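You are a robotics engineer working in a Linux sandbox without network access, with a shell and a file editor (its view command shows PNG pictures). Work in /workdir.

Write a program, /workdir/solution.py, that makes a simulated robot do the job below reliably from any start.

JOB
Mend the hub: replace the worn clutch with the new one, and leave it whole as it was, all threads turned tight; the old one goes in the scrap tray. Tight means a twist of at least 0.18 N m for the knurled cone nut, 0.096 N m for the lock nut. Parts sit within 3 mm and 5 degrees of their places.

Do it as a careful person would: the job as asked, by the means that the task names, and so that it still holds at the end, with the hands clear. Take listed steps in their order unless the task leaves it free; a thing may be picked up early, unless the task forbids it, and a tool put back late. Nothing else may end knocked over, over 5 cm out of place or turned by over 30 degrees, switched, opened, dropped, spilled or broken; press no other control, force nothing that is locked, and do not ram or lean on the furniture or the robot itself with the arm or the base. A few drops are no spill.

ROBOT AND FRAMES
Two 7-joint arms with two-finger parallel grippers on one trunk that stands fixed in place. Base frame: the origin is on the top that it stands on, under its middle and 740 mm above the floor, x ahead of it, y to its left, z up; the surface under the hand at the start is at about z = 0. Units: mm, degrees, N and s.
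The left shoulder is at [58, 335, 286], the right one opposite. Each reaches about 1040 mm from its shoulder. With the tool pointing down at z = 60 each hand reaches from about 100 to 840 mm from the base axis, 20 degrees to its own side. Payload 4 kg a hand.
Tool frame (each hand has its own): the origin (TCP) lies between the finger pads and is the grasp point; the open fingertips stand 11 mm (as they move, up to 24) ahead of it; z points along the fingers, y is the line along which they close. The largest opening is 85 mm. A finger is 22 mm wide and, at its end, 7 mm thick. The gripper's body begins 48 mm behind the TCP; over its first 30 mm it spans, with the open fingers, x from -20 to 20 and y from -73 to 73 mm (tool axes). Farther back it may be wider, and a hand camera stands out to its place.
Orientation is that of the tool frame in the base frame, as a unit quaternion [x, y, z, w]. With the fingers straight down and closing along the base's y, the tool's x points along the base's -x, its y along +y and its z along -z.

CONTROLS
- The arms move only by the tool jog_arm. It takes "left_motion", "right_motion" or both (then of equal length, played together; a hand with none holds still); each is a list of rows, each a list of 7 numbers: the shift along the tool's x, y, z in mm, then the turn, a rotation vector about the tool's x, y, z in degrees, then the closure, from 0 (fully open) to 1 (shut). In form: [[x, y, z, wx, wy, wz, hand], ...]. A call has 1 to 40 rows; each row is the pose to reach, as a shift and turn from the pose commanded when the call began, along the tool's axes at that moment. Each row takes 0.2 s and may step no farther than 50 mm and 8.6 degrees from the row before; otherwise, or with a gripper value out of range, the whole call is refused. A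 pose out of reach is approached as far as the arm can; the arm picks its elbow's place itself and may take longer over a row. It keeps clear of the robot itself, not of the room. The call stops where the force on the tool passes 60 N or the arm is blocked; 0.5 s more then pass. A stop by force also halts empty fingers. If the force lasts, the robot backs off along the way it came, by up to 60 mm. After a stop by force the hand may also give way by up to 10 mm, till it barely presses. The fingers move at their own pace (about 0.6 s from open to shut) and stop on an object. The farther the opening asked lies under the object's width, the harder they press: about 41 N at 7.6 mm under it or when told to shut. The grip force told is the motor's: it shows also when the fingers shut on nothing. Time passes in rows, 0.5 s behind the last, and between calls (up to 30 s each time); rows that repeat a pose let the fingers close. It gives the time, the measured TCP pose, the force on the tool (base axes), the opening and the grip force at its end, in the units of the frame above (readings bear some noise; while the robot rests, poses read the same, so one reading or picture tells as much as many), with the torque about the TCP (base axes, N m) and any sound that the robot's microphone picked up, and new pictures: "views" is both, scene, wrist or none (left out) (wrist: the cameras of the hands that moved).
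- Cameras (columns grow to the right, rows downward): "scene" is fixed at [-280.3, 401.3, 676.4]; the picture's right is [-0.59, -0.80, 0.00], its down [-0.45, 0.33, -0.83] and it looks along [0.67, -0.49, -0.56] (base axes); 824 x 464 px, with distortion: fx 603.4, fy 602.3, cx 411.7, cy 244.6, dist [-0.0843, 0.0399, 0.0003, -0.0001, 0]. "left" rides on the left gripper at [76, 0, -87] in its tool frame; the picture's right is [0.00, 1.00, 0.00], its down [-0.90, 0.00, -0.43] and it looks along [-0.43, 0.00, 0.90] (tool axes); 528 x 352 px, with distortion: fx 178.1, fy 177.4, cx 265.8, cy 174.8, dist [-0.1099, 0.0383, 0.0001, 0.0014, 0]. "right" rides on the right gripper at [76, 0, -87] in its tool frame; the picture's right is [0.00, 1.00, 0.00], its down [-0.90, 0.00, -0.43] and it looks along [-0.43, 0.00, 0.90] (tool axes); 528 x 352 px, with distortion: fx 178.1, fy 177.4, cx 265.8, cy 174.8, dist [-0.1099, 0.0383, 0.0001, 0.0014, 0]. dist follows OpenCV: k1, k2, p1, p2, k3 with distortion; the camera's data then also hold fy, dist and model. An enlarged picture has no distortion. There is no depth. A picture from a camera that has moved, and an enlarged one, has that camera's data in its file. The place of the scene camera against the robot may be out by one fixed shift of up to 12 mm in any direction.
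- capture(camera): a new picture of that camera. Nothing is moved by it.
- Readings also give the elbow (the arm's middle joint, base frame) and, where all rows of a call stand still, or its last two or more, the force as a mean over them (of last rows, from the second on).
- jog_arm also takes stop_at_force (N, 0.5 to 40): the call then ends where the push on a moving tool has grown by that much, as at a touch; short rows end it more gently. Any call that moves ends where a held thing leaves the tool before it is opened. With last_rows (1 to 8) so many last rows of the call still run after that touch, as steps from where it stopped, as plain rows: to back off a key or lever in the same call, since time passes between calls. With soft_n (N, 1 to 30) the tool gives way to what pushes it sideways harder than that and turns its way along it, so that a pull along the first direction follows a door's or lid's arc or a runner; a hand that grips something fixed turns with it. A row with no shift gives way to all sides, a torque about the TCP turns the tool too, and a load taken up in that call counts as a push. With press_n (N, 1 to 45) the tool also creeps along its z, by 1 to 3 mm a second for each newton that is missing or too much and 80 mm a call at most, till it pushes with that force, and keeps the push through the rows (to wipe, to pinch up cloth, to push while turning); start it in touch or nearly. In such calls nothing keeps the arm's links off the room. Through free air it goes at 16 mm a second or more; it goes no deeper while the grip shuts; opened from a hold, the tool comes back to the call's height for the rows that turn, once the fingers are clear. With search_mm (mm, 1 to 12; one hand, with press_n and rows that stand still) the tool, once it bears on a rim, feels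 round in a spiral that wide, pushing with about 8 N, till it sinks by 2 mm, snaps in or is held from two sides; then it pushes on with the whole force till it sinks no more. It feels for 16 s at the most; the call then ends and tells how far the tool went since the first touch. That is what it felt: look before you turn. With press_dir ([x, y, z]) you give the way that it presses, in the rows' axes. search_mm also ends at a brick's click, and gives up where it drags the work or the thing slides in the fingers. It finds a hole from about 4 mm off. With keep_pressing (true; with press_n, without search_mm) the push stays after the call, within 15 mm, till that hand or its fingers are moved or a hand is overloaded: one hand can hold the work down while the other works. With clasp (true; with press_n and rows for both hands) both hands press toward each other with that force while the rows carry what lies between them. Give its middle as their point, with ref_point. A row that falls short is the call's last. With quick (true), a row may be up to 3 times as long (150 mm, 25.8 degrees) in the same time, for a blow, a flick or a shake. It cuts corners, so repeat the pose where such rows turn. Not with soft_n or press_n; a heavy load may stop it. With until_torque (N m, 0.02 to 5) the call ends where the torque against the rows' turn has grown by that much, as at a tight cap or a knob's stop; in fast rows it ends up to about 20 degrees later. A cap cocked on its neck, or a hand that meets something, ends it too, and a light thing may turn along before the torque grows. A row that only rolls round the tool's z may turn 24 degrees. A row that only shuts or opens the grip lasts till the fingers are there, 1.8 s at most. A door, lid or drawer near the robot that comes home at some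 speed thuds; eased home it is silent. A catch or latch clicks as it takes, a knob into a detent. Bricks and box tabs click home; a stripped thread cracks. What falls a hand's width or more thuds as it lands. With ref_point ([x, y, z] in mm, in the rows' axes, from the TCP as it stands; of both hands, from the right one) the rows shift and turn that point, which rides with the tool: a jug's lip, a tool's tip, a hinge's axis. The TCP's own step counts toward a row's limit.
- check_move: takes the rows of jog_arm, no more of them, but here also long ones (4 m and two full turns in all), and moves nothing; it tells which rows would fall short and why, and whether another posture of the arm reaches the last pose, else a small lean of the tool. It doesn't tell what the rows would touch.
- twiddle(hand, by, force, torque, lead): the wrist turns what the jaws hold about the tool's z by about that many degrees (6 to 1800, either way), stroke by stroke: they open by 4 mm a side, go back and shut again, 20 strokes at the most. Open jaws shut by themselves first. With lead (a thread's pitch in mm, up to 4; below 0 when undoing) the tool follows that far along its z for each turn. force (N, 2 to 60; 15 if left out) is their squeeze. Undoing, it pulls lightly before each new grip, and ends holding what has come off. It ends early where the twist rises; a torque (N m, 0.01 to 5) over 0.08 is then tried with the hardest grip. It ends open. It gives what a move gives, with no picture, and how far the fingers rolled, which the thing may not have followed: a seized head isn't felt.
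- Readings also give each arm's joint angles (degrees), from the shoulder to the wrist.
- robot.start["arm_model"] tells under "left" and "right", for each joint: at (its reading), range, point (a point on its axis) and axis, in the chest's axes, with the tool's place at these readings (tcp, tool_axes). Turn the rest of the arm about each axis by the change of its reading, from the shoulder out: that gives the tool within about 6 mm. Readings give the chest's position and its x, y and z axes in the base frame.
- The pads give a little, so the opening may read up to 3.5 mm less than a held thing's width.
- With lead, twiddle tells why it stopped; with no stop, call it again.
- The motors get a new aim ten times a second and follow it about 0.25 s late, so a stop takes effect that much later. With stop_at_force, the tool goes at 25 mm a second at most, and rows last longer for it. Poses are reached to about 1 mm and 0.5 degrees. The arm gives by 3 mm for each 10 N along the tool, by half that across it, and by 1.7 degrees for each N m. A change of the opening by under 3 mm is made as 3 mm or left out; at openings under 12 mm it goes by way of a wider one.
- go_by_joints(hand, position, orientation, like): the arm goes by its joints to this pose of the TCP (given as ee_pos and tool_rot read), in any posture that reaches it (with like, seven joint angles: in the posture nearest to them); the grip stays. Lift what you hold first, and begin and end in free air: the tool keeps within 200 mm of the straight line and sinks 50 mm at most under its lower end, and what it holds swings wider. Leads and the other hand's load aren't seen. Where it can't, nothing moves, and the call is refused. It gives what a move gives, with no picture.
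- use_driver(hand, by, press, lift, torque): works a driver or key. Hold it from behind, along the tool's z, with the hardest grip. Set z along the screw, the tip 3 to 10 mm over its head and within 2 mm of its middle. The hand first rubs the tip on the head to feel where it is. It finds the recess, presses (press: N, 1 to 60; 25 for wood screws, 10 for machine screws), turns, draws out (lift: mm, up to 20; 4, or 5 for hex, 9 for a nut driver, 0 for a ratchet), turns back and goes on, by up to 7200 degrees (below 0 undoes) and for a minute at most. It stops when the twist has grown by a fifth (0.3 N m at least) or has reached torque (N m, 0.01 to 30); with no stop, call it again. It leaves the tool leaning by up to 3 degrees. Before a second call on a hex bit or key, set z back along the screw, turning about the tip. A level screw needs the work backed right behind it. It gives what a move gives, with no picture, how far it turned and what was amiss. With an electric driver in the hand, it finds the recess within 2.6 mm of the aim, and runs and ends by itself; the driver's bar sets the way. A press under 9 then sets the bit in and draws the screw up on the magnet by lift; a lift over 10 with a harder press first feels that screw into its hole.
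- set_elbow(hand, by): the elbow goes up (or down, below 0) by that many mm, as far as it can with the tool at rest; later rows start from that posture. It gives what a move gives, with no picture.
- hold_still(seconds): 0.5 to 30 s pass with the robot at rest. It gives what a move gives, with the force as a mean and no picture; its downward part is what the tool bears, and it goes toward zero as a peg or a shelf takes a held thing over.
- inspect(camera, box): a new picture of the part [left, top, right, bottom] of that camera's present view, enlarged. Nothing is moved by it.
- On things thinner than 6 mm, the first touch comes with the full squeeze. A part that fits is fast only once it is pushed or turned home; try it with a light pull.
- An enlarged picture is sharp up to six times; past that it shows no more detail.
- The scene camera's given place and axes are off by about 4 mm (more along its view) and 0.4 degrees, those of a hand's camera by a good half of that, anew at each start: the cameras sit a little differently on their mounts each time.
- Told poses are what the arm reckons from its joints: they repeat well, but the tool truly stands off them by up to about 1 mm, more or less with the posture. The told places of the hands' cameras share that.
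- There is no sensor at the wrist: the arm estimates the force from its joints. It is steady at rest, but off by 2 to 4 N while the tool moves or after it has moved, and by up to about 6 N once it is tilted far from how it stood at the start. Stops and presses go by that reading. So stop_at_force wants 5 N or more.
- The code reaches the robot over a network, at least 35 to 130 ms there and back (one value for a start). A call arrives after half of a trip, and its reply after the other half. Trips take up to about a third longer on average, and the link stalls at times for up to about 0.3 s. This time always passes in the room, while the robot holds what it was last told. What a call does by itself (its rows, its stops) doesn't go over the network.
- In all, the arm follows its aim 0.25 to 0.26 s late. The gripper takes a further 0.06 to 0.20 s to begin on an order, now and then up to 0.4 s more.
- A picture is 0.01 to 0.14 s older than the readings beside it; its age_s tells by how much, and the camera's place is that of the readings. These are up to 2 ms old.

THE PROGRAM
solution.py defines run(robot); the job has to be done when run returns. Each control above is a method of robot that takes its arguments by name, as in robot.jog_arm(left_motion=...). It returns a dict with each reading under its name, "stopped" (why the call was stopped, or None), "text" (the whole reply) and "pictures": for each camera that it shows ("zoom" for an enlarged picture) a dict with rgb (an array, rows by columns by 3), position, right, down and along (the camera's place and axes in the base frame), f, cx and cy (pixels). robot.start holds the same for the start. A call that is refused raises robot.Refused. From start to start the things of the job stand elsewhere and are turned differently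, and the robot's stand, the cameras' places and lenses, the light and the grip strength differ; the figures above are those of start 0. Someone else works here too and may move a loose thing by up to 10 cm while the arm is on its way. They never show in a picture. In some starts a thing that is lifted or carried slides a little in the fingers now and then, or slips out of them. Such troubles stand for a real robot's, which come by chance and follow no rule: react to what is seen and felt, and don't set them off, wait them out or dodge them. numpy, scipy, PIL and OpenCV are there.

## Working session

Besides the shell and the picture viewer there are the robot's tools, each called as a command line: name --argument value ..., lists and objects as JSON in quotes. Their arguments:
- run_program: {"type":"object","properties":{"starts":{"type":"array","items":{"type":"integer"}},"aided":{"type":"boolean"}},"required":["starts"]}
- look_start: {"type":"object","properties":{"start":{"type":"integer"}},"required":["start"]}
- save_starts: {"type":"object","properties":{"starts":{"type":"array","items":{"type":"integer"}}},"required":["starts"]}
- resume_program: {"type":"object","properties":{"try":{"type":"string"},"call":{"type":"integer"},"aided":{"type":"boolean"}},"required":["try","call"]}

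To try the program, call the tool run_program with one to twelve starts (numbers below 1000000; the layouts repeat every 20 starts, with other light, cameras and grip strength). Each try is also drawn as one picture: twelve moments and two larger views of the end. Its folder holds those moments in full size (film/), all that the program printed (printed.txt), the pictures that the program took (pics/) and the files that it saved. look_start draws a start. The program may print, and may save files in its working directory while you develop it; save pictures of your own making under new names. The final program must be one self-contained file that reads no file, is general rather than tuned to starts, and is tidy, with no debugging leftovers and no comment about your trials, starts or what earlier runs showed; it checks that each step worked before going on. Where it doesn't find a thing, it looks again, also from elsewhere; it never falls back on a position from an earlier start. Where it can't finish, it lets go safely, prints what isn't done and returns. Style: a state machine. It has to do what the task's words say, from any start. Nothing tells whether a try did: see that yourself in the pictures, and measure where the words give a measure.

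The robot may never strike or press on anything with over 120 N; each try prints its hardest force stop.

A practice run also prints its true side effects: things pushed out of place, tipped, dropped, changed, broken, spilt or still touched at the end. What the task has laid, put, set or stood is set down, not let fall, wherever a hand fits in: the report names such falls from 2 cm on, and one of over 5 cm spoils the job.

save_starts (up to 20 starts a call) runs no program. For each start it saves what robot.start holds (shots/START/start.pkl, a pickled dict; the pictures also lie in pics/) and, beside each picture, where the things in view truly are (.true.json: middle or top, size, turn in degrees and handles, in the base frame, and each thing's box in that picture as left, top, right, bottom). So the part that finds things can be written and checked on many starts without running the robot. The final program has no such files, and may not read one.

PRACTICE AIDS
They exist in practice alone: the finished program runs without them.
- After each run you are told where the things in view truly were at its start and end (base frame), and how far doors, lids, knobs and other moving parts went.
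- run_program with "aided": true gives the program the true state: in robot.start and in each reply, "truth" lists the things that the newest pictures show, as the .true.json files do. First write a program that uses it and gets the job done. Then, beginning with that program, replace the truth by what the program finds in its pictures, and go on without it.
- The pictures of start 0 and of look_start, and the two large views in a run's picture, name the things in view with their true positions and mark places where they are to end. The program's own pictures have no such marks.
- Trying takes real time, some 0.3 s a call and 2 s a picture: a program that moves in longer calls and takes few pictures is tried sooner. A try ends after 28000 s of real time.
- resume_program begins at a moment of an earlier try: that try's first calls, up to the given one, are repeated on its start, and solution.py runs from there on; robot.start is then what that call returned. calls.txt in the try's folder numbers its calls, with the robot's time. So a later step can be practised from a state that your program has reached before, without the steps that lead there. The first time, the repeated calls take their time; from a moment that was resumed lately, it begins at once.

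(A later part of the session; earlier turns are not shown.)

```bash
cd /workdir && cat dev/src/40_arm.py && cat dev/t_room.py && cat dev/hooks.py
```

```text
# ---------------------------------------------------------------- an arm

UPPER_ARM, FOREARM, HAND = 420.8, 314.4, 309.5
ROLL_RANGE = 155.0


class Arm:
    """One arm. `aim` is the pose last commanded, from which the rows of a call count."""

    def __init__(self, robot, side):
        self.robot, self.side = robot, side
        self.reading = robot.start
        joints = robot.start["arm_model"][side]["point"]
        self.shoulder = at(joints[0], joints[1][2]) + robot.start["chest position"]
        self.aim = self.pose
        self.opening = self.width
        self.loaded = False
        self.roll = self.read("joint angles")[6] * (1 if side == "right" else -1)
        self.roll += wrap(self.roll_of(self.aim) - self.roll)
        self.lens = dict(robot.start["pictures"][side])
        self.told_mount = self.aim.inverse() * View(self.lens).told
        self.mount = None

    def read(self, name):
        return self.reading[f"{self.side}_{name}"]

    @property
    def pose(self):
        return Pose(np.array(self.read("ee_pos"), float), Rotation.from_quat(self.read("tool_rot")).as_matrix())

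    @property
    def width(self):
        return self.read("width")

    @property
    def holds(self):
        return self.read("grip_force") > 4 and self.width > self.opening + 2

    # -- posture

    def azimuth(self, place):
        return bearing(place - self.shoulder)

    def roll_of(self, pose):
        """How far the tool is turned from its camera facing away from the shoulder."""
        roll = wrap(yaw_of(pose.rot) - self.azimuth(pose.pos))
        return roll if abs(roll) <= ROLL_RANGE + 1 else self.roll + wrap(roll - self.roll)

    def over(self, place, height, roll):
        """The tool straight down over a place."""
        return Pose(at(place, height), pointing_down(self.azimuth(at(place, 0)) + roll))

    def joints(self, pose):
        """The right arm's joint angles for a pose, with the elbow straight up."""
        wrist = pose.place([0, 0, -HAND]) - self.shoulder
        span = np.clip(np.linalg.norm(wrist), 150, UPPER_ARM + FOREARM - 0.1)
        bend = np.arccos((span ** 2 - UPPER_ARM ** 2 - FOREARM ** 2) / (2 * UPPER_ARM * FOREARM))
        lag = np.arctan2(FOREARM * np.sin(bend), UPPER_ARM + FOREARM * np.cos(bend))
        swing, pitch, bend = bearing(wrist), angle_between(wrist, UP) - np.degrees(lag), np.degrees(bend)
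        hand = (turn(swing * UP) @ turn([0, pitch + bend, 0])).T @ pose.rot
        twist, roll = -bearing(hand[:, 2]), wrap(bearing(hand[2]))
        return [float(angle) for angle in (swing, pitch, 0, bend, twist, angle_between(hand[:, 2], UP), roll)]

    def elbow(self, pose):
        swing, pitch = self.joints(pose)[:2]
        return self.shoulder + turn(swing * UP) @ turn([0, pitch, 0]) @ (UPPER_ARM * UP)

    def forearm(self, pose):
        """Points from the elbow toward the wrist."""
        return np.linspace(self.elbow(pose), pose.place([0, 0, -HAND]), 4, endpoint=False)

    def reaches(self, pose):
        return 28 < self.joints(pose)[3] < 141 and abs(self.roll_of(pose)) <= ROLL_RANGE

    def raised(self, pose, level):
        """The pose at that height, and as much nearer to the shoulder as the arm needs to reach it."""
        inward = -heading(self.azimuth(pose.pos))
        poses = [Pose(at(pose.pos, level) + shift * inward, pose.rot) for shift in range(0, 200, 10)]
        return next((each for each in poses if self.joints(each)[3] > 28), poses[-1])

    def strain(self, pose):
        """How near a pose brings the wrist's joints to their ends, or the hand in line with the forearm."""
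        twist, flex, roll = self.joints(pose)[4:]
        return (twist / 100) ** 4 + (flex / 105) ** 8 + (roll / 110) ** 4 + max(30 - flex, 0) / 4

    @property
    def askew(self):
        """Whether the elbow has wandered aside or the wrist has flipped over."""
        joints = self.read("joint angles")
        return abs(joints[2]) > 25 or abs(joints[4]) > 135 or joints[5] < 0

    # -- moving

    def motion(self, rows):
        return {self.side + "_motion": [[*map(float, shift), *map(float, spin),
                                         float(np.clip(1 - opening / FULL_OPENING, 0, 1))]
                                        for shift, spin, opening in rows]}

    def jog(self, rows, **options):
        """Play rows of (shift, turn, opening); tells whether the last pose was reached."""
        start, (shift, spin, self.opening) = self.aim, rows[-1]
        goal = start.varied([*shift, *spin])
        self.reading = self.robot.jog_arm(**self.motion(rows), **options)
        pose, stopped = self.pose, self.reading["stopped"] or ""
        arrived = not stopped and "press_n" not in options and goal.near(pose, 5, 3)
        if "on the row's line" in stopped:
            along, rot = unit(goal.pos - start.pos), goal.rot if goal.near(pose, np.inf, 3) else pose.rot
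            self.aim = Pose(start.pos + along * (along @ (pose.pos - start.pos)), rot)
        else:
            self.aim = goal if arrived else pose
        self.roll = self.roll_of(self.aim)
        if self.loaded and not self.holds:
            raise Trouble("the part has left the fingers")
        return arrived

    def rows_to(self, poses):
        """Rows for poses that follow one another; the turn may grow past half a circle."""
        rows, last = [], np.zeros(3)
        for pose in poses:
            step = self.aim.inverse() * pose
            spin = rotvec_of(step.rot)
            last = min((spin, spin - 360 * unit(spin)), key=lambda other: np.linalg.norm(other - last))
            rows.append((step.pos, last, self.opening))
        return rows

    def way(self, start, goal, stride, swivel=8.2):
        """Poses from `start` to `goal`; the tool turns the way that its wrist has room for."""
        swing = self.azimuth(goal.pos) + self.roll_of(goal) - self.azimuth(start.pos) - self.roll_of(start)
        rest = rotvec_of((turn(swing * UP) @ start.rot).T @ goal.rot)
        length, angle = np.linalg.norm(goal.pos - start.pos), abs(swing) + np.linalg.norm(rest)
        count = int(max(length / stride, angle / swivel)) + 1
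        return [Pose(start.pos + share * (goal.pos - start.pos),
                     turn(share * swing * UP) @ start.rot @ turn(share * rest))
                for share in np.arange(1, count + 1) / count]

    def can_pass(self, corners):
        legs = zip([self.aim, *corners], corners)
        poses = [pose for start, goal in legs for pose in self.way(start, goal, 400, 45)]
        return "fall short" not in self.robot.check_move(**self.motion(self.rows_to(poses)))["text"]

    def move(self, goal, stride=40.0, **options):
        """Go straight to `goal`; tells whether it got there."""
        poses = self.way(self.aim, goal, stride)
        count = 40 if np.allclose(self.aim.rot, goal.rot, atol=0.1) else 18
        return all(self.jog(self.rows_to(poses[k:k + count]), **options) for k in range(0, len(poses), count))

    def go(self, goal, stride=40.0):
        if not self.move(goal, stride):
            raise Trouble(f"the {self.side} arm stopped short: {self.reading['stopped'] or 'no room'}")

    def settle(self, goal):
        """Go to `goal`, and make up for what the readings then still miss."""
        for _ in range(3):
            self.go(goal, stride=15)
            self.rest()
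            if goal.near(self.pose, 1.2, 0.7):
                break
            self.aim = self.pose

    def feel(self, goal, force, stride=5.0):
        """Go to `goal` slowly, but stop at a touch; tells whether it got there."""
        return self.move(goal, stride, stop_at_force=force)

    def find_hole(self):
        """Bear down lightly and feel round until the held part sinks."""
        down = (-self.aim.rot[2]).tolist()
        self.jog([((0, 0, 0), (0, 0, 0), self.opening)] * 2, press_n=8, search_mm=5, press_dir=down)

    def rest(self):
        self.reading = self.robot.hold_still(seconds=0.5)

    def raise_elbow(self):
        """Long moves let the elbow sink aside, toward the things on the table."""
        sunk = self.elbow(self.aim)[2] - self.read("elbow")[2]
        if sunk > 50:
            self.reading = self.robot.set_elbow(hand=self.side, by=float(sunk - 10))

    def swing(self, goal, joints):
        """Go to `goal` by the joints, into the posture that is nearest to these angles."""
        self.reading = self.robot.go_by_joints(hand=self.side, position=goal.pos.tolist(), like=joints,
                                               orientation=Rotation.from_matrix(goal.rot).as_quat().tolist())
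        self.aim = goal if goal.near(self.pose, 3, 2) else self.pose
        self.roll = self.roll_of(self.aim)

    def spin(self, angle):
        """Turn about the tool's z; clockwise from above is positive."""
        count = int(abs(angle) / 23.9) + 1
        if not self.jog([((0, 0, 0), (0, 0, angle * (k + 1) / count), self.opening) for k in range(count)]):
            raise Trouble("the wrist can't turn")

    def fingers(self, opening):
        if abs(opening - self.opening) > 0.5:
            self.jog([((0, 0, 0), (0, 0, 0), min(opening, FULL_OPENING))])

    # -- seeing

    def view(self, picture):
        """A picture of this hand's camera, with the fingers marked."""
        view = View(picture, self.mount)
        tool = view.told * self.told_mount.inverse()
        half, tip = self.width / 2, fingertip(self.width)
        for side in (-1, 1):
            for xs, ys, zs in (((-12, 12), (half - 0.3, half + 9), (tip - 39, tip + 0.5)),
                               ((-16, 16), (half + 3, half + 26), (-45, tip - 22))):
                view.cover(tool.place([(x, side * y, z) for x in xs for y in ys for z in zs]))
        view.cover(tool.place([(x, y, z) for x in (-22, 22) for y in (-75, 75) for z in (-75, -55)]))
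        return view

    def camera(self):
        """This hand's camera as it stands now, without a new picture."""
        told = self.pose * self.told_mount
        right, down, along = told.rot.T
        return self.view({**self.lens, "position": told.pos, "right": right, "down": down, "along": along})

    def capture(self):
        self.rest()
        return self.view(self.robot.capture(camera=self.side)["pictures"][self.side])

    def zoom(self, point, reach):
        """An enlarged picture of all within `reach` of a point."""
        self.rest()
        camera = self.camera()
        half = np.minimum(np.array([1.5, 1.0]) * max(reach, 40) * camera.scale(point), camera.size / 2)
        middle = np.clip(camera.pixels(point), half, camera.size - half)
        box = [int(round(edge)) for edge in (*(middle - half), *(middle + half))]
        return self.view(self.robot.inspect(camera=self.side, box=box)["pictures"]["zoom"])


import sys; sys.path.insert(0,'/workdir/dev')
from t_odd import *
def arm():
    a=S.Arm.__new__(S.Arm); a.shoulder=np.array([58.,-335,286]); a.roll=0; a.opening=50; a.reading={'right_width':32}; a.side='right'; return a
def bench(run):
    f=sorted(glob.glob(f'/workdir/runs/{run}/odd*.pkl'),key=lambda f:int(f.split('odd')[-1][:-4]))[0]
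    b,d,_=load(f); b.arm=arm(); return b


# ======== DEV HOOKS (not in the final program)
import pickle as _pk, traceback as _tb, random as _rd
np.set_printoptions(precision=1, suppress=True, linewidth=200)
_LOG = open('log.txt', 'a'); _REC = []; _G = {'n': 0, 'truth': {}, 't': 0, 'drops': {}}
_NAMES = {'lock nut': 'lock nut', 'cone nut': 'knurled cone nut', 'sprocket': 'sprocket driver', 'shell': 'hub shell', 'new clutch': 'clutch', 'worn clutch': 'worn clutch'}
_CFG = dict(drop=0.0, per_part=2, parts=tuple(_NAMES))
#CFG
def _log(*a): print(*a, file=_LOG, flush=True)
def _truths(r):
    T = {}
    for cam in ('scene', 'right'): r.capture(camera=cam); T.update(_G['truth'])
    return T
class _Robot:
    def __init__(s, r): s.r = r; s.start = r.start; s.Refused = r.Refused
    def __getattr__(s, name):
        f = getattr(s.r, name)
        def call(**kw):
            _G['n'] += 1
            job = _G.get('job'); rows = kw.get('right_motion')
            if name == 'jog_arm' and rows and job.bench.held and job.bench.held.name in _CFG['parts'] and job.bench.held.grip.matches(job.bench.hold):
                part = job.bench.held; step = job.arm.aim.rot @ rows[-1][:3]
                if np.hypot(*step[:2]) > 60 and _G['drops'].get(part, 0) < _CFG['per_part'] and _rd.random() < _CFG['drop']:
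                    _G['drops'][part] = _G['drops'].get(part, 0) + 1
                    k = _rd.randrange(len(rows)); rows = [list(r) for r in (rows + rows[-1:] * 3)[:k + 3]]
                    for r in rows[k:]: r[6] = max(0, 1 - (job.arm.width + 22) / 85)
                    kw['right_motion'] = rows; _log('  INJECT drop', part.name, k)
            try: r = f(**kw)
            except s.Refused as e: _log(f"  #{_G['n']} REFUSED {name}", str(e)[:200]); _G['n'] -= 1; raise
            _G['t'] = r.get('t', _G['t'])
            if name in ('inspect', 'capture'):
                _G['truth'] = {t['name']: t for t in r.get('truth', []) if 'centre' in t}
                for p in r['pictures'].values(): p['call'] = _G['n']
            elif name == 'check_move':
                if 'every row' not in r['text']: _log(f"  #{_G['n']} check", r['text'][27:130])
            elif name != 'hold_still':
                h = 'left' if 'left_motion' in kw or kw.get('hand') == 'left' else 'right'
                ex = [l for l in r['text'].split('\n') if not l.startswith(('left', 'right', 'chest', 't:'))]
                R = Rotation.from_quat(r[h + '_tool_rot']).as_matrix(); q = r[h + '_joint angles']
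                _log(f"  #{_G['n']} {name[:3]}{len(kw.get(h + '_motion', []))} t={r['t']:.0f} p={np.array(r[h + '_ee_pos'])} yaw={yaw_of(R):.0f} ln={np.degrees(np.arctan2(R[2, 0], -R[2, 2])):.1f} F={np.array(r[h + '_force']).round().astype(int)} w={r[h + '_width']} g={r[h + '_grip_force']:.0f} tz={r[h + '_torque'][2]:.2f} q3567={[round(q[i]) for i in (2, 4, 5, 6)]} ez={r[h + '_elbow'][2]:.0f}", ' | '.join(ex).replace('(right hand)', '').replace('the force on the tool changed by as much as was asked; the commanded pose now lies on the row', 'TOUCH ').replace("'s line, as far along as the tool got", '')[:400])
            return r
        return call
_vi = View.__init__
def _view_init(s, picture, mount=None): _vi(s, picture, mount); s.call = picture.get('call')
View.__init__ = _view_init
_refine = refine
def refine(view, shape, guess, spread, blinds=(), axes=np.eye(3)):
    pose, match = _refine(view, shape, guess, spread, blinds, axes)
    part = next((p for p in (*MENDED, WORN_CLUTCH) if p.shape is shape), None)
    if part:
        t = _G['truth'].get(_NAMES[part.name]); b = _G['job'].bench; mid = pose.place(shape.middle)
        kind = 'held' if b.held is part else 'hub' if b.on_hub(pose) else 'table'
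        ex = ''
        if kind == 'held':
            h = b.arm.pose.inverse(); m0 = b.hold.place(shape.middle); ex = f"seen-hold={h.place(mid) - m0} pitch={rotvec_of((h * pose).rot @ b.hold.rot.T)[1]:.1f}"
            if t: ex += f" true-hold={h.place(t['centre']) - m0}"
        _log(f"   #{view.call} SEE {part.name} {kind} m={match:.2f} {mid} tilt={pose.tilt:.0f} az={pose.spin if pose.on_end else bearing(pose.axis):.0f}", f"err={mid - t['centre']} ttilt={t.get('tilt')} tyaw={t.get('yaw')}" if t else '', ex)
        _REC.append(dict(call=view.call, part=part.name, kind=kind, pos=pose.pos, rot=pose.rot, match=match, truth=t, truths=dict(_G['truth']), cam=(view.pose.pos, view.pose.rot), covered=np.packbits(view.covered), tool=(b.arm.pose.pos, b.arm.pose.rot), width=b.arm.width, hub=b.hub, hold=(b.hold.pos, b.hold.rot) if b.held else None, state=_G.get('state')))
    return pose, match
_st = Bench.sight_tray
def _sight_tray(s, near):
    ok = _st(s, near); t = _G['truth'].get('scrap tray')
    _log(f"   TRAY {ok} {s.tray and s.tray.pos}", f"err={s.tray.pos[:2] - t['centre'][:2]}" if t and ok else ''); return ok
Bench.sight_tray = _sight_tray
_cal = Bench.calibrate
def _calibrate(s, sights):
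    r = _cal(s, sights); _log('   CAL', r, s.hub, r and (s.arm.mount.pos, rotvec_of(s.arm.mount.rot) * 10)); return r
Bench.calibrate = _calibrate
_odd = Bench.odd_spots
def _odd_spots(s, part, since, moved):
    r = _odd(s, part, since, moved); _log('   ODD', part.name, since, [p[:2].astype(int).tolist() for p in r[:8]])
    _pk.dump(dict(views=[(v.call, v.pose.pos, v.pose.rot, np.packbits(v.covered), getattr(v, 'ref', None)) for v, _ in s.table.views], since=since, moved=moved, part=part.name, hub=s.hub, bounds=(s.table.lowest, s.table.highest), tray=(s.tray.pos, s.tray.rot), places={p.name: (q.pos, q.rot) for p, q in s.places.items()}, truth=_G.get('lost')), open(f"odd{_G['n']}.pkl", 'wb'))
    return r
Bench.odd_spots = _odd_spots
_add = Table.add
def _table_add(s, view, before=None):
    view.ref = next((k for k, (v, _) in enumerate(s.views) if v is before), None); _add(s, view, before)
Table.add = _table_add
_app = Bench.approach
def _approach(s, ranked, height):
    r = _app(s, ranked, height)
    if ranked: _log(f"   APPROACH n={len(ranked)} got={next((k for k, p in enumerate(ranked) if p is r), None)}")
    return r
Bench.approach = _approach
def _wrap(name):
    f = getattr(Job, name)
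    def g(s, *a, **k):
        _G['state'] = name
        _log(f"STATE {name} #{_G['n']} t={_G['t']:.0f} stack={len(s.stack)} held={s.bench.held.name if s.bench.held else None}")
        if name == 'search_for' and 'truth' in s.robot.start and s.stack and len(s.missing) and next(iter(s.missing.values())) is not None or name == 'search_for' and 'truth' in s.robot.start and not s.stack:
            part = next(iter(s.missing)); s.robot.hold_still(seconds=1.0); t = _G['lost'] = _truths(s.robot).get(_NAMES[part.name])
            _log('  LOST', part.name, 'near', s.missing[part].pos, 'truth', t and (t['centre'], t['tilt'], t['yaw']))
        try: return f(s, *a, **k)
        except (Trouble, s.robot.Refused) as e:
            _log('TROUBLE', name, e)
            if 'truth' in s.robot.start and 'left the fingers' not in str(e):
                T = _truths(s.robot)
                _log('  TRUTH', '; '.join(f"{k} {np.array(T[v]['centre'])} {T[v].get('tilt')}" for k, v in _NAMES.items() if v in T))
            raise
        finally: _pk.dump(_REC, open('rec.pkl', 'wb'))
    g.__name__ = name; setattr(Job, name, g)
for _n in 'survey find_hub measure_hub find_tray unscrew take_off set_down scrap pick_up put_on screw_on recover search_for check give_up'.split():
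    _wrap(_n)
if _CFG.get('flip'):
    _FP = next(p for p in MENDED if p.name == _CFG['flip']); _G['phase'] = 0; _fl = _FP.shape.flipped
    _ns, _fp, _sh = Job.next_step, Bench.fit_part, Bench.sight_held
    def _next_step(s):
        b = s.bench
        if not b.held and not s.missing and _FP in b.places and _FP not in s.stack and WORN_CLUTCH in s.stack and len(s.stack) == 1:
            if _G['phase'] == 0: _G['phase'] = 1; b.places[_FP] = _fl(b.places[_FP])
            if b.places[_FP].tilt > 30: s.hemmed_in.add(_FP); return s.pick_up
            if _G['phase'] == 2: _print('righted'); return None
            _G['phase'] = 2; _log('  INJECT drop flipped 0'); s.lose(_FP, _fl(b.places[_FP]))
        return _ns(s)
    def _fit_part(s, view, part, guesses, *a, **k):
        if part is not _FP or _G['phase'] != 1: return _fp(s, view, part, guesses, *a, **k)
        pose, m = _fp(s, view, part, [_fl(g) for g in guesses], *a, **k); return _fl(pose), m
    def _sight_held(s):
        if s.held is not _FP or _G['phase'] != 1: return _sh(s)
        s.hold = _fl(s.hold); r = _sh(s); s.hold = _fl(s.hold); return r
    _next_step.__name__ = 'next_step'; Job.next_step, Bench.fit_part, Bench.sight_held = _next_step, _fit_part, _sight_held
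_feel = Arm.feel
def _feel2(s, goal, force, stride=5.0):
    if force == 15: _log('   TIGHT leg', round(float(np.linalg.norm(goal.pos - s.aim.pos))), _G.get('state'))
    return _feel(s, goal, force, stride)
Arm.feel = _feel2
_hi = Bench.hindrances
def _hindrances(s, part, slack):
    r = _hi(s, part, slack); _log('   HINDER', part.name, slack, [p.name for p in r]); return r
Bench.hindrances = _hindrances
if _CFG.get('near'):
    _NP = next(p for p in MENDED if p.name == _CFG['near']); _G['phase'] = 0
    _ns, _fs = Job.next_step, Bench.free_spots
    def _next_step(s):
        b = s.bench
        if _G['phase'] == 0 and not s.stack and not b.held and not s.missing and s.scrapped: _G['phase'] = 1; s.hemmed_in.add(_NP)
        if _G['phase'] == 2 and not b.held: _G['phase'] = 3
        return _ns(s)
    def _free_spots(s, part):
        if part is not _NP or _G['phase'] not in (1, 2): return _fs(s, part)
        _G['phase'] = 2; _log('  INJECT drop near 0')
        spots = [s.hub + r * heading(a) for r in (52, 58, 64) for a in range(0, 360, 15)]
        return [p for p in spots if s.table.clearance(p[None], s.posts(), 0)[0] > 8] + _fs(s, part)
    _next_step.__name__ = 'next_step'; Job.next_step, Bench.free_spots = _next_step, _free_spots
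    if _CFG.get('few'): LEANS = (0.0, 0.0, 0.0)
if _CFG.get('cock'):
    _sd = Job.set_down; _G['cocked'] = set()
    def _set_down(s):
        b, arm, part = s.bench, s.arm, s.bench.held
        if part.name not in _CFG['cock'] or part in _G['cocked'] or distance(arm.aim.pos, b.hub) > 20: return _sd(s)
        _G['cocked'].add(part); _log('  INJECT drop cocked 0')
        rot = arm.aim.rot @ turn([0, 24 if part in NUTS else 12, 0]) @ b.hold.rot
        tool = Pose(at(b.hub, 164) - rot @ (2 * UP), rot) * b.hold.inverse()
        arm.go(tool); arm.feel(tool.shifted(-16 * UP), 6, 1.0)
        arm.loaded = False; arm.fingers(part.opening); arm.go(arm.aim.shifted(55 * UP))
        raise Trouble('the part has left the fingers')
    _set_down.__name__ = 'set_down'; Job.set_down = _set_down
def run(robot):
    _rd.seed(int(np.asarray(robot.start['pictures']['scene']['rgb']).sum()))
    job = _G['job'] = Job(_Robot(robot))
    try: job.run()
    except Exception as e:
        _log(_tb.format_exc()); print('EXC', _G.get('state'), repr(e)[:200])
_print = print
def print(*a, **k):
    if k or str(a[0]).startswith(('The hub', 'Not done', 'EXC', "Can't")): _print(*a, **k)
```

```bash
cd /workdir && grep -E "^STATE|TROUBLE|HINDER|TIGHT" runs/037_start162/log.txt | cut -c1-200 | head -80; cat dev/src/30_table.py
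```

```text
STATE survey #0 t=0 stack=5 held=None
STATE find_hub #15 t=22 stack=5 held=None
STATE measure_hub #20 t=33 stack=5 held=None
STATE find_tray #36 t=50 stack=5 held=None
STATE search_for #43 t=60 stack=5 held=None
STATE unscrew #48 t=66 stack=5 held=None
STATE take_off #68 t=158 stack=5 held=None
STATE set_down #79 t=173 stack=4 held=lock nut
STATE unscrew #89 t=183 stack=4 held=None
STATE take_off #108 t=273 stack=4 held=None
STATE set_down #119 t=287 stack=3 held=cone nut
STATE take_off #129 t=299 stack=3 held=None
STATE set_down #139 t=314 stack=2 held=sprocket
STATE take_off #149 t=325 stack=2 held=None
STATE set_down #160 t=343 stack=1 held=shell
STATE take_off #170 t=355 stack=1 held=None
STATE scrap #180 t=371 stack=0 held=worn clutch
STATE pick_up #195 t=388 stack=0 held=None
TROUBLE pick_up the part has left the fingers
STATE recover #209 t=410 stack=0 held=new clutch
STATE search_for #212 t=414 stack=0 held=None
STATE pick_up #217 t=418 stack=0 held=None
STATE put_on #230 t=434 stack=0 held=new clutch
TROUBLE put_on the part has left the fingers
STATE recover #233 t=438 stack=0 held=new clutch
STATE take_off #236 t=441 stack=0 held=None
TROUBLE take_off the new clutch isn't on the hub
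STATE recover #244 t=449 stack=0 held=None
STATE search_for #246 t=451 stack=0 held=None
STATE pick_up #284 t=526 stack=0 held=None
   HINDER new clutch 0 []
   HINDER new clutch 10 []
   HINDER new clutch 25 []
   HINDER new clutch 45 []
TROUBLE pick_up the hand can't get at the new clutch
STATE recover #284 t=526 stack=0 held=None
STATE pick_up #286 t=551 stack=0 held=None
   HINDER new clutch 0 []
   HINDER new clutch 10 []
   HINDER new clutch 25 []
   HINDER new clutch 45 []
TROUBLE pick_up the hand can't get at the new clutch
STATE recover #286 t=551 stack=0 held=None
STATE pick_up #288 t=553 stack=0 held=None
   HINDER new clutch 0 []
   HINDER new clutch 10 []
   HINDER new clutch 25 []
   HINDER new clutch 45 []
TROUBLE pick_up the hand can't get at the new clutch
STATE recover #288 t=553 stack=0 held=None
STATE pick_up #290 t=555 stack=0 held=None
   HINDER new clutch 0 []
   HINDER new clutch 10 []
   HINDER new clutch 25 []
   HINDER new clutch 45 []
TROUBLE pick_up the hand can't get at the new clutch
STATE recover #290 t=555 stack=0 held=None
STATE pick_up #292 t=557 stack=0 held=None
   HINDER new clutch 0 []
   HINDER new clutch 10 []
   HINDER new clutch 25 []
   HINDER new clutch 45 []
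TROUBLE pick_up the hand can't get at the new clutch
STATE recover #292 t=557 stack=0 held=None
STATE pick_up #294 t=559 stack=0 held=None
   HINDER new clutch 0 []
   HINDER new clutch 10 []
   HINDER new clutch 25 []
   HINDER new clutch 45 []
TROUBLE pick_up the hand can't get at the new clutch
STATE recover #294 t=559 stack=0 held=None
STATE pick_up #296 t=561 stack=0 held=None
   HINDER new clutch 0 []
   HINDER new clutch 10 []
   HINDER new clutch 25 []
   HINDER new clutch 45 []
TROUBLE pick_up the hand can't get at the new clutch
STATE recover #296 t=561 stack=0 held=None
STATE pick_up #298 t=563 stack=0 held=None
   HINDER new clutch 0 []
# ---------------------------------------------------------------- the table

class Table:
    """What stands on the table, carved out of pictures: space seen against bare wood is empty."""
    CELL = 10.0
    XS, YS, ZS = np.arange(-200, 800, CELL), np.arange(-600, 550, CELL), np.arange(0, 290, CELL)
    GROUND = np.stack(np.meshgrid(XS, YS, [0.0], indexing="ij"), -1)[:, :, 0]

    def __init__(self):
        self.space = np.stack(np.meshgrid(self.XS, self.YS, self.ZS, indexing="ij"), -1)
        self.empty = np.zeros(self.space.shape[:3], bool)
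        x, y = self.GROUND[..., 0], np.abs(self.GROUND[..., 1])
        mast = np.select([(x <= 20) & (y <= 20), (x <= 70) & (y <= 30), np.hypot(x, y) <= 50], [500.0, 115.0, 85.0])
        self.lowest, self.highest = mast, np.full(mast.shape, np.inf)
        self.views = []
        self.heights = self.room = None

    def add(self, view, before=None):
        colours = Colours(view, before)
        self.views.append((view, colours))
        labels, _ = ndimage.label(cv2.morphologyEx(colours.wood.astype(np.uint8), cv2.MORPH_OPEN, disc(2)))
        large = np.bincount(labels.ravel()) > 400
        large[0] = False
        self.empty |= view.read(large[labels], self.space) > 0.9
        self.rebuild()

    def bound(self, cells, lowest=0.0, highest=np.inf):
        """Overrule the pictures on how high these cells are."""
        self.lowest[cells] = np.maximum(self.lowest[cells], lowest)
        self.highest[cells] = np.minimum(self.highest[cells], highest)
        self.rebuild()

    def rebuild(self):
        """Pile up what stands on the table. A thing may lean away from the robot, where it hides the wood."""
        nearer_x, nearer_y = (np.arange(len(line)) - np.sign(line).astype(int) for line in (self.XS, self.YS))
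        layer, carved = ~self.empty[..., 0], np.zeros(self.lowest.shape)
        for k, level in enumerate(self.ZS):
            layer = layer & ~self.empty[..., k] & (self.highest > level)
            carved[layer] = level + self.CELL
            layer = layer | layer[nearer_x] | layer[:, nearer_y]
        self.heights = np.maximum(carved, self.lowest)
        solid = np.arange(0, 600, self.CELL) < self.heights[..., None]
        self.room = ndimage.distance_transform_edt(~solid) * self.CELL - self.CELL / 2

    def within(self, xy, radius):
        return np.hypot(self.GROUND[..., 0] - xy[0], self.GROUND[..., 1] - xy[1]) <= radius

    def evidence(self, colour, height, since=0, until=None):
        """Per cell, the share of the views that show this colour at that height over it."""
        points, (votes, count) = self.GROUND + height * UP, np.zeros((2, *self.lowest.shape))
        for view, colours in self.views[since:until]:
            votes += view.read(getattr(colours, colour) * (view.covered == 0), points)
            count += view.read(view.covered == 0, points)
        return votes / np.maximum(count, 2.5)

    def peaks(self, scores, apart, least):
        """The places of the highest scores, best first."""
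        scores = scores.copy()
        while scores.max() > least:
            place = self.GROUND[np.unravel_index(scores.argmax(), scores.shape)]
            scores[self.within(place, apart)] = least
            yield place

    def clearance(self, points, posts=(), slack=0.0):
        """How far points are from `posts`, each (x, y, radius, top), and from the map's things less `slack`."""
        cells = (points - [self.XS[0], self.YS[0], 0]) / self.CELL
        room = ndimage.map_coordinates(self.room, np.moveaxis(cells, -1, 0), order=1, mode="nearest") + slack
        if len(posts):
            posts, points = np.array(posts), points[..., None, :]
            aside = np.linalg.norm(points[..., :2] - posts[:, :2], axis=-1) - posts[:, 2]
            room = np.minimum(room, np.hypot(aside.clip(0), (points[..., 2] - posts[:, 3]).clip(0)).min(axis=-1))
        return room
```

```bash
cd /workdir && grep -n "SEE new clutch" runs/037_start162/log.txt | tail -12 | cut -c1-200; cat dev/t_odd.py | head -40; cat dev/src/20_fit.py | head -120
```

```text
375:   #284 SEE new clutch table m=0.16 [144.3  30.7  47.3] tilt=106 az=-166  
376:   #284 SEE new clutch table m=0.15 [137.1   6.5  47.3] tilt=106 az=-155  
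377:   #284 SEE new clutch table m=0.13 [133.8  29.3  47.3] tilt=106 az=-11  
378:   #284 SEE new clutch table m=0.10 [131.3  17.9  47.3] tilt=106 az=-23  
379:   #284 SEE new clutch table m=0.16 [144.4  30.7  47.3] tilt=106 az=-165  
380:   #284 SEE new clutch table m=0.14 [135.9   4.3  43. ] tilt=180 az=-180  
381:   #284 SEE new clutch table m=0.13 [136.    4.3  43. ] tilt=180 az=-180  
382:   #284 SEE new clutch table m=0.11 [130.8   2.5  46.6] tilt=158 az=-143  
383:   #284 SEE new clutch table m=0.15 [130.6   9.8  48.4] tilt=141 az=118  
384:   #284 SEE new clutch table m=0.19 [135.7   5.3  47. ] tilt=21 az=-105  
385:   #284 SEE new clutch table m=0.17 [137.8   4.2  46. ] tilt=159 az=3  
386:   #284 SEE new clutch table m=0.19 [135.5   5.7  46.5] tilt=21 az=-103  
import sys; sys.path.insert(0,'/workdir/dev')
from data import *
S=src()
P={p.name:p for p in (*S.MENDED,S.WORN_CLUTCH)}
def load(f):
    run=f.split('/')[-2]; d=pickle.load(open(f,'rb')); M=picmap(run)
    b=S.Bench(None); b.hub=d['hub']; b.tray=S.Pose(*d['tray']); b.places={P[k]:S.Pose(*v) for k,v in d['places'].items()}
    t=b.table; rb=t.rebuild; t.rebuild=lambda:None; V=[]
    for k,v in enumerate(d['views']):
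        call,pos,rot,cov=v[:4]
        w=S.View(pic(M[call] if call else f'/workdir/runs/{run}/pics/000_{"left" if k==0 else "right"}.png')); w.pose=S.Pose(pos,rot); w.covered=np.unpackbits(cov)[:w.covered.size].reshape(w.covered.shape)
        if k>=d['since']>0:
            for part,pose in b.places.items(): w.cover(pose.place(part.shape.middle + 1.15 * (part.shape.corners - part.shape.middle)))
        V.append(w); t.add(w, V[v[4]] if len(v)>4 and v[4] is not None else None)
    t.rebuild=rb; t.bound(t.within(b.hub,85),highest=20); t.bound(b.in_tray(t.GROUND),highest=0)
    if 'bounds' in d: t.lowest,t.highest=d['bounds']; t.rebuild()
    tr=d['truth']['centre'] if d['truth'] else truth0(int(run.split('start')[1]))['clutch']
    return b,d,np.array(tr)
if __name__=='__main__':
  for f in sys.argv[1:]:
    b,d,tr=load(f); r=b.odd_spots(P[d['part']],d['since'],d.get('moved',d['since']>0))
    k=next((k for k,p in enumerate(r) if S.distance(p,tr)<35),None)
    print(f[5:],d['part'],d['since'],len(d['views']),'truth',tr,'rank',k,'of',len(r),'off',k is not None and round(S.distance(r[k],tr)))
# ---------------------------------------------------------------- shapes and their edges in pictures

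SURE_MATCH, GOOD_MATCH, FAIR_MATCH = 0.45, 0.3, 0.22
BY_MATCH = itemgetter(1)


@dataclass(frozen=True)
class Section:
    """A slice of a turned part; `sides` is 6 for a hexagon, more for teeth, 0 if it is round.

    A flat, or a gap between teeth, faces along x.
    """
    bottom: float
    top: float
    radius: float
    taper: float = 0.0
    sides: int = 0
    ribbed: bool = False

    def radius_at(self, height, angle):
        radius = self.radius + self.taper * (height - self.bottom)
        if not self.sides:
            return radius + 0 * angle
        off = np.abs(wrap(angle, 360 / self.sides))
        if self.sides == 6:
            return radius / np.cos(np.radians(off))
        return radius * np.interp(off * self.sides / 180, [0.0, 0.22, 0.87], [0.835, 0.845, 1.0])

    def rim(self, height):
        count = 12 * self.sides or 12 * round(2 + self.radius / 4)
        angles = (np.arange(count) + 0.5) * 360 / count
        before, after = (self.radius_at(height, a)[:, None] * heading(a) for a in (angles - 0.1, angles + 0.1))
        return (before + after) / 2 + height * UP, unit(after - before)

    def lines(self, eye):
        """The edges that run along it: a hexagon's corners, or where the sight from `eye` grazes it, and ribs."""
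        cosine = self.radius_at(eye[2], 0.0) / max(np.hypot(eye[0], eye[1]), 1e-6)
        graze = np.degrees(np.arccos(np.clip(cosine, -1, 1)))
        if self.sides:
            angles = np.arange(30, 360, 60) if self.sides == 6 else []
        else:
            angles = [bearing(eye) + side * graze for side in (-1, 1) if abs(cosine) < 1]
            angles += [bearing(eye) + off for off in range(-165, 180, 30) if self.ribbed and abs(off) < graze - 25]
        heights = np.arange(self.bottom + 1, self.top - 0.5, 1.5)[:, None]
        return [(self.radius_at(heights, angle) * heading(angle) + heights * UP,
                 0 * heights + unit(UP + self.taper * heading(angle))) for angle in angles]


class Shape:
    """A turned part standing on its foot, given by sections of its outside and of its bore."""

    def __init__(self, outside, bore=()):
        self.outside, self.bore = outside, bore
        self.height = max(section.top for section in outside)
        self.radius = max(section.radius for section in outside)
        self.sides = max(section.sides for section in outside)
        self.rims = list({(height, round(section.radius_at(height, 0.0), 1)): section.rim(height)
                          for section in (*outside, *bore) for height in (section.bottom, section.top)}.values())
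        self.corners = np.concatenate([points for points, _ in self.rims])
        self.middle = self.height / 2 * UP
        self.size = np.linalg.norm(self.corners - self.middle, axis=1).max()
        self.reach = max(25, 0.8 * self.size)

    def resting(self, place, rot):
        """The pose with these axes in which it touches the level of `place`, its middle right above."""
        return Pose(place - at(rot @ self.middle, (self.corners @ rot[2]).min()), rot)

    def flipped(self, pose):
        """The pose in the same place with its ends swapped."""
        return pose * Pose(self.height * UP, turn([180, 0, 0]))

    def floor(self, pose):
        """The level on which it rests at that pose."""
        return max(pose.place(self.corners)[:, 2].min(), 0.0)

    def contains(self, points):
        height, radius = points[..., 2], np.hypot(points[..., 0], points[..., 1])
        angle = np.degrees(np.arctan2(points[..., 1], points[..., 0]))
        inside = np.zeros(height.shape, bool)
        for section in self.outside:
            inside |= ((height >= section.bottom) & (height <= section.top)
                       & (radius < section.radius_at(height, angle) - 0.05))
        for section in self.bore:
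            inside &= ((height < section.bottom) | (height > section.top)
                       | (radius > section.radius_at(height, angle) + 0.05))
        return inside

    def hides(self, points, eye):
        steps = np.concatenate([np.arange(0.4, 6, 0.8), np.arange(7, 90, 2.0)])
        return self.contains(points[:, None] + unit(eye - points)[:, None] * steps[:, None]).any(axis=1)

    def edges(self, eye):
        """Points and tangents of the rims and outlines that show from `eye`."""
        lines = self.rims + [line for section in self.outside for line in section.lines(eye)]
        points, tangents = (np.concatenate(arrays) for arrays in zip(*lines))
        shown = ~self.hides(points, eye)
        return points[shown], tangents[shown]


class Sighting:
    """The edges that a shape should show in a view. `blinds` are other (shape, pose) in the way."""

    def __init__(self, view, shape, pose, blinds=()):
        self.view = view
        points, tangents = shape.edges(pose.inverse().place(view.pose.pos))
        placed = pose.place(points)
        shown = view.shows(placed, 3) & (view.read(view.covered, placed) == 0)
        for other, where in blinds:
            back = where.inverse()
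            shown &= ~other.hides(back.place(placed), back.place(view.pose.pos))
        cells = np.round(view.pixels(placed[shown]) / (1.3 * view.scale(pose.pos)))
        kept = np.flatnonzero(shown)[np.unique(cells @ [1, 1e4], return_index=True)[1]]
        self.points, self.tangents = points[kept], tangents[kept]

    def pixels(self, pose):
        return self.view.pixels(pose.place(self.points))

    def normals(self, pose):
        along = unit(self.view.pixels(pose.place(self.points + 0.1 * self.tangents)) - self.pixels(pose))
        return along[:, ::-1] * [1, -1]
```

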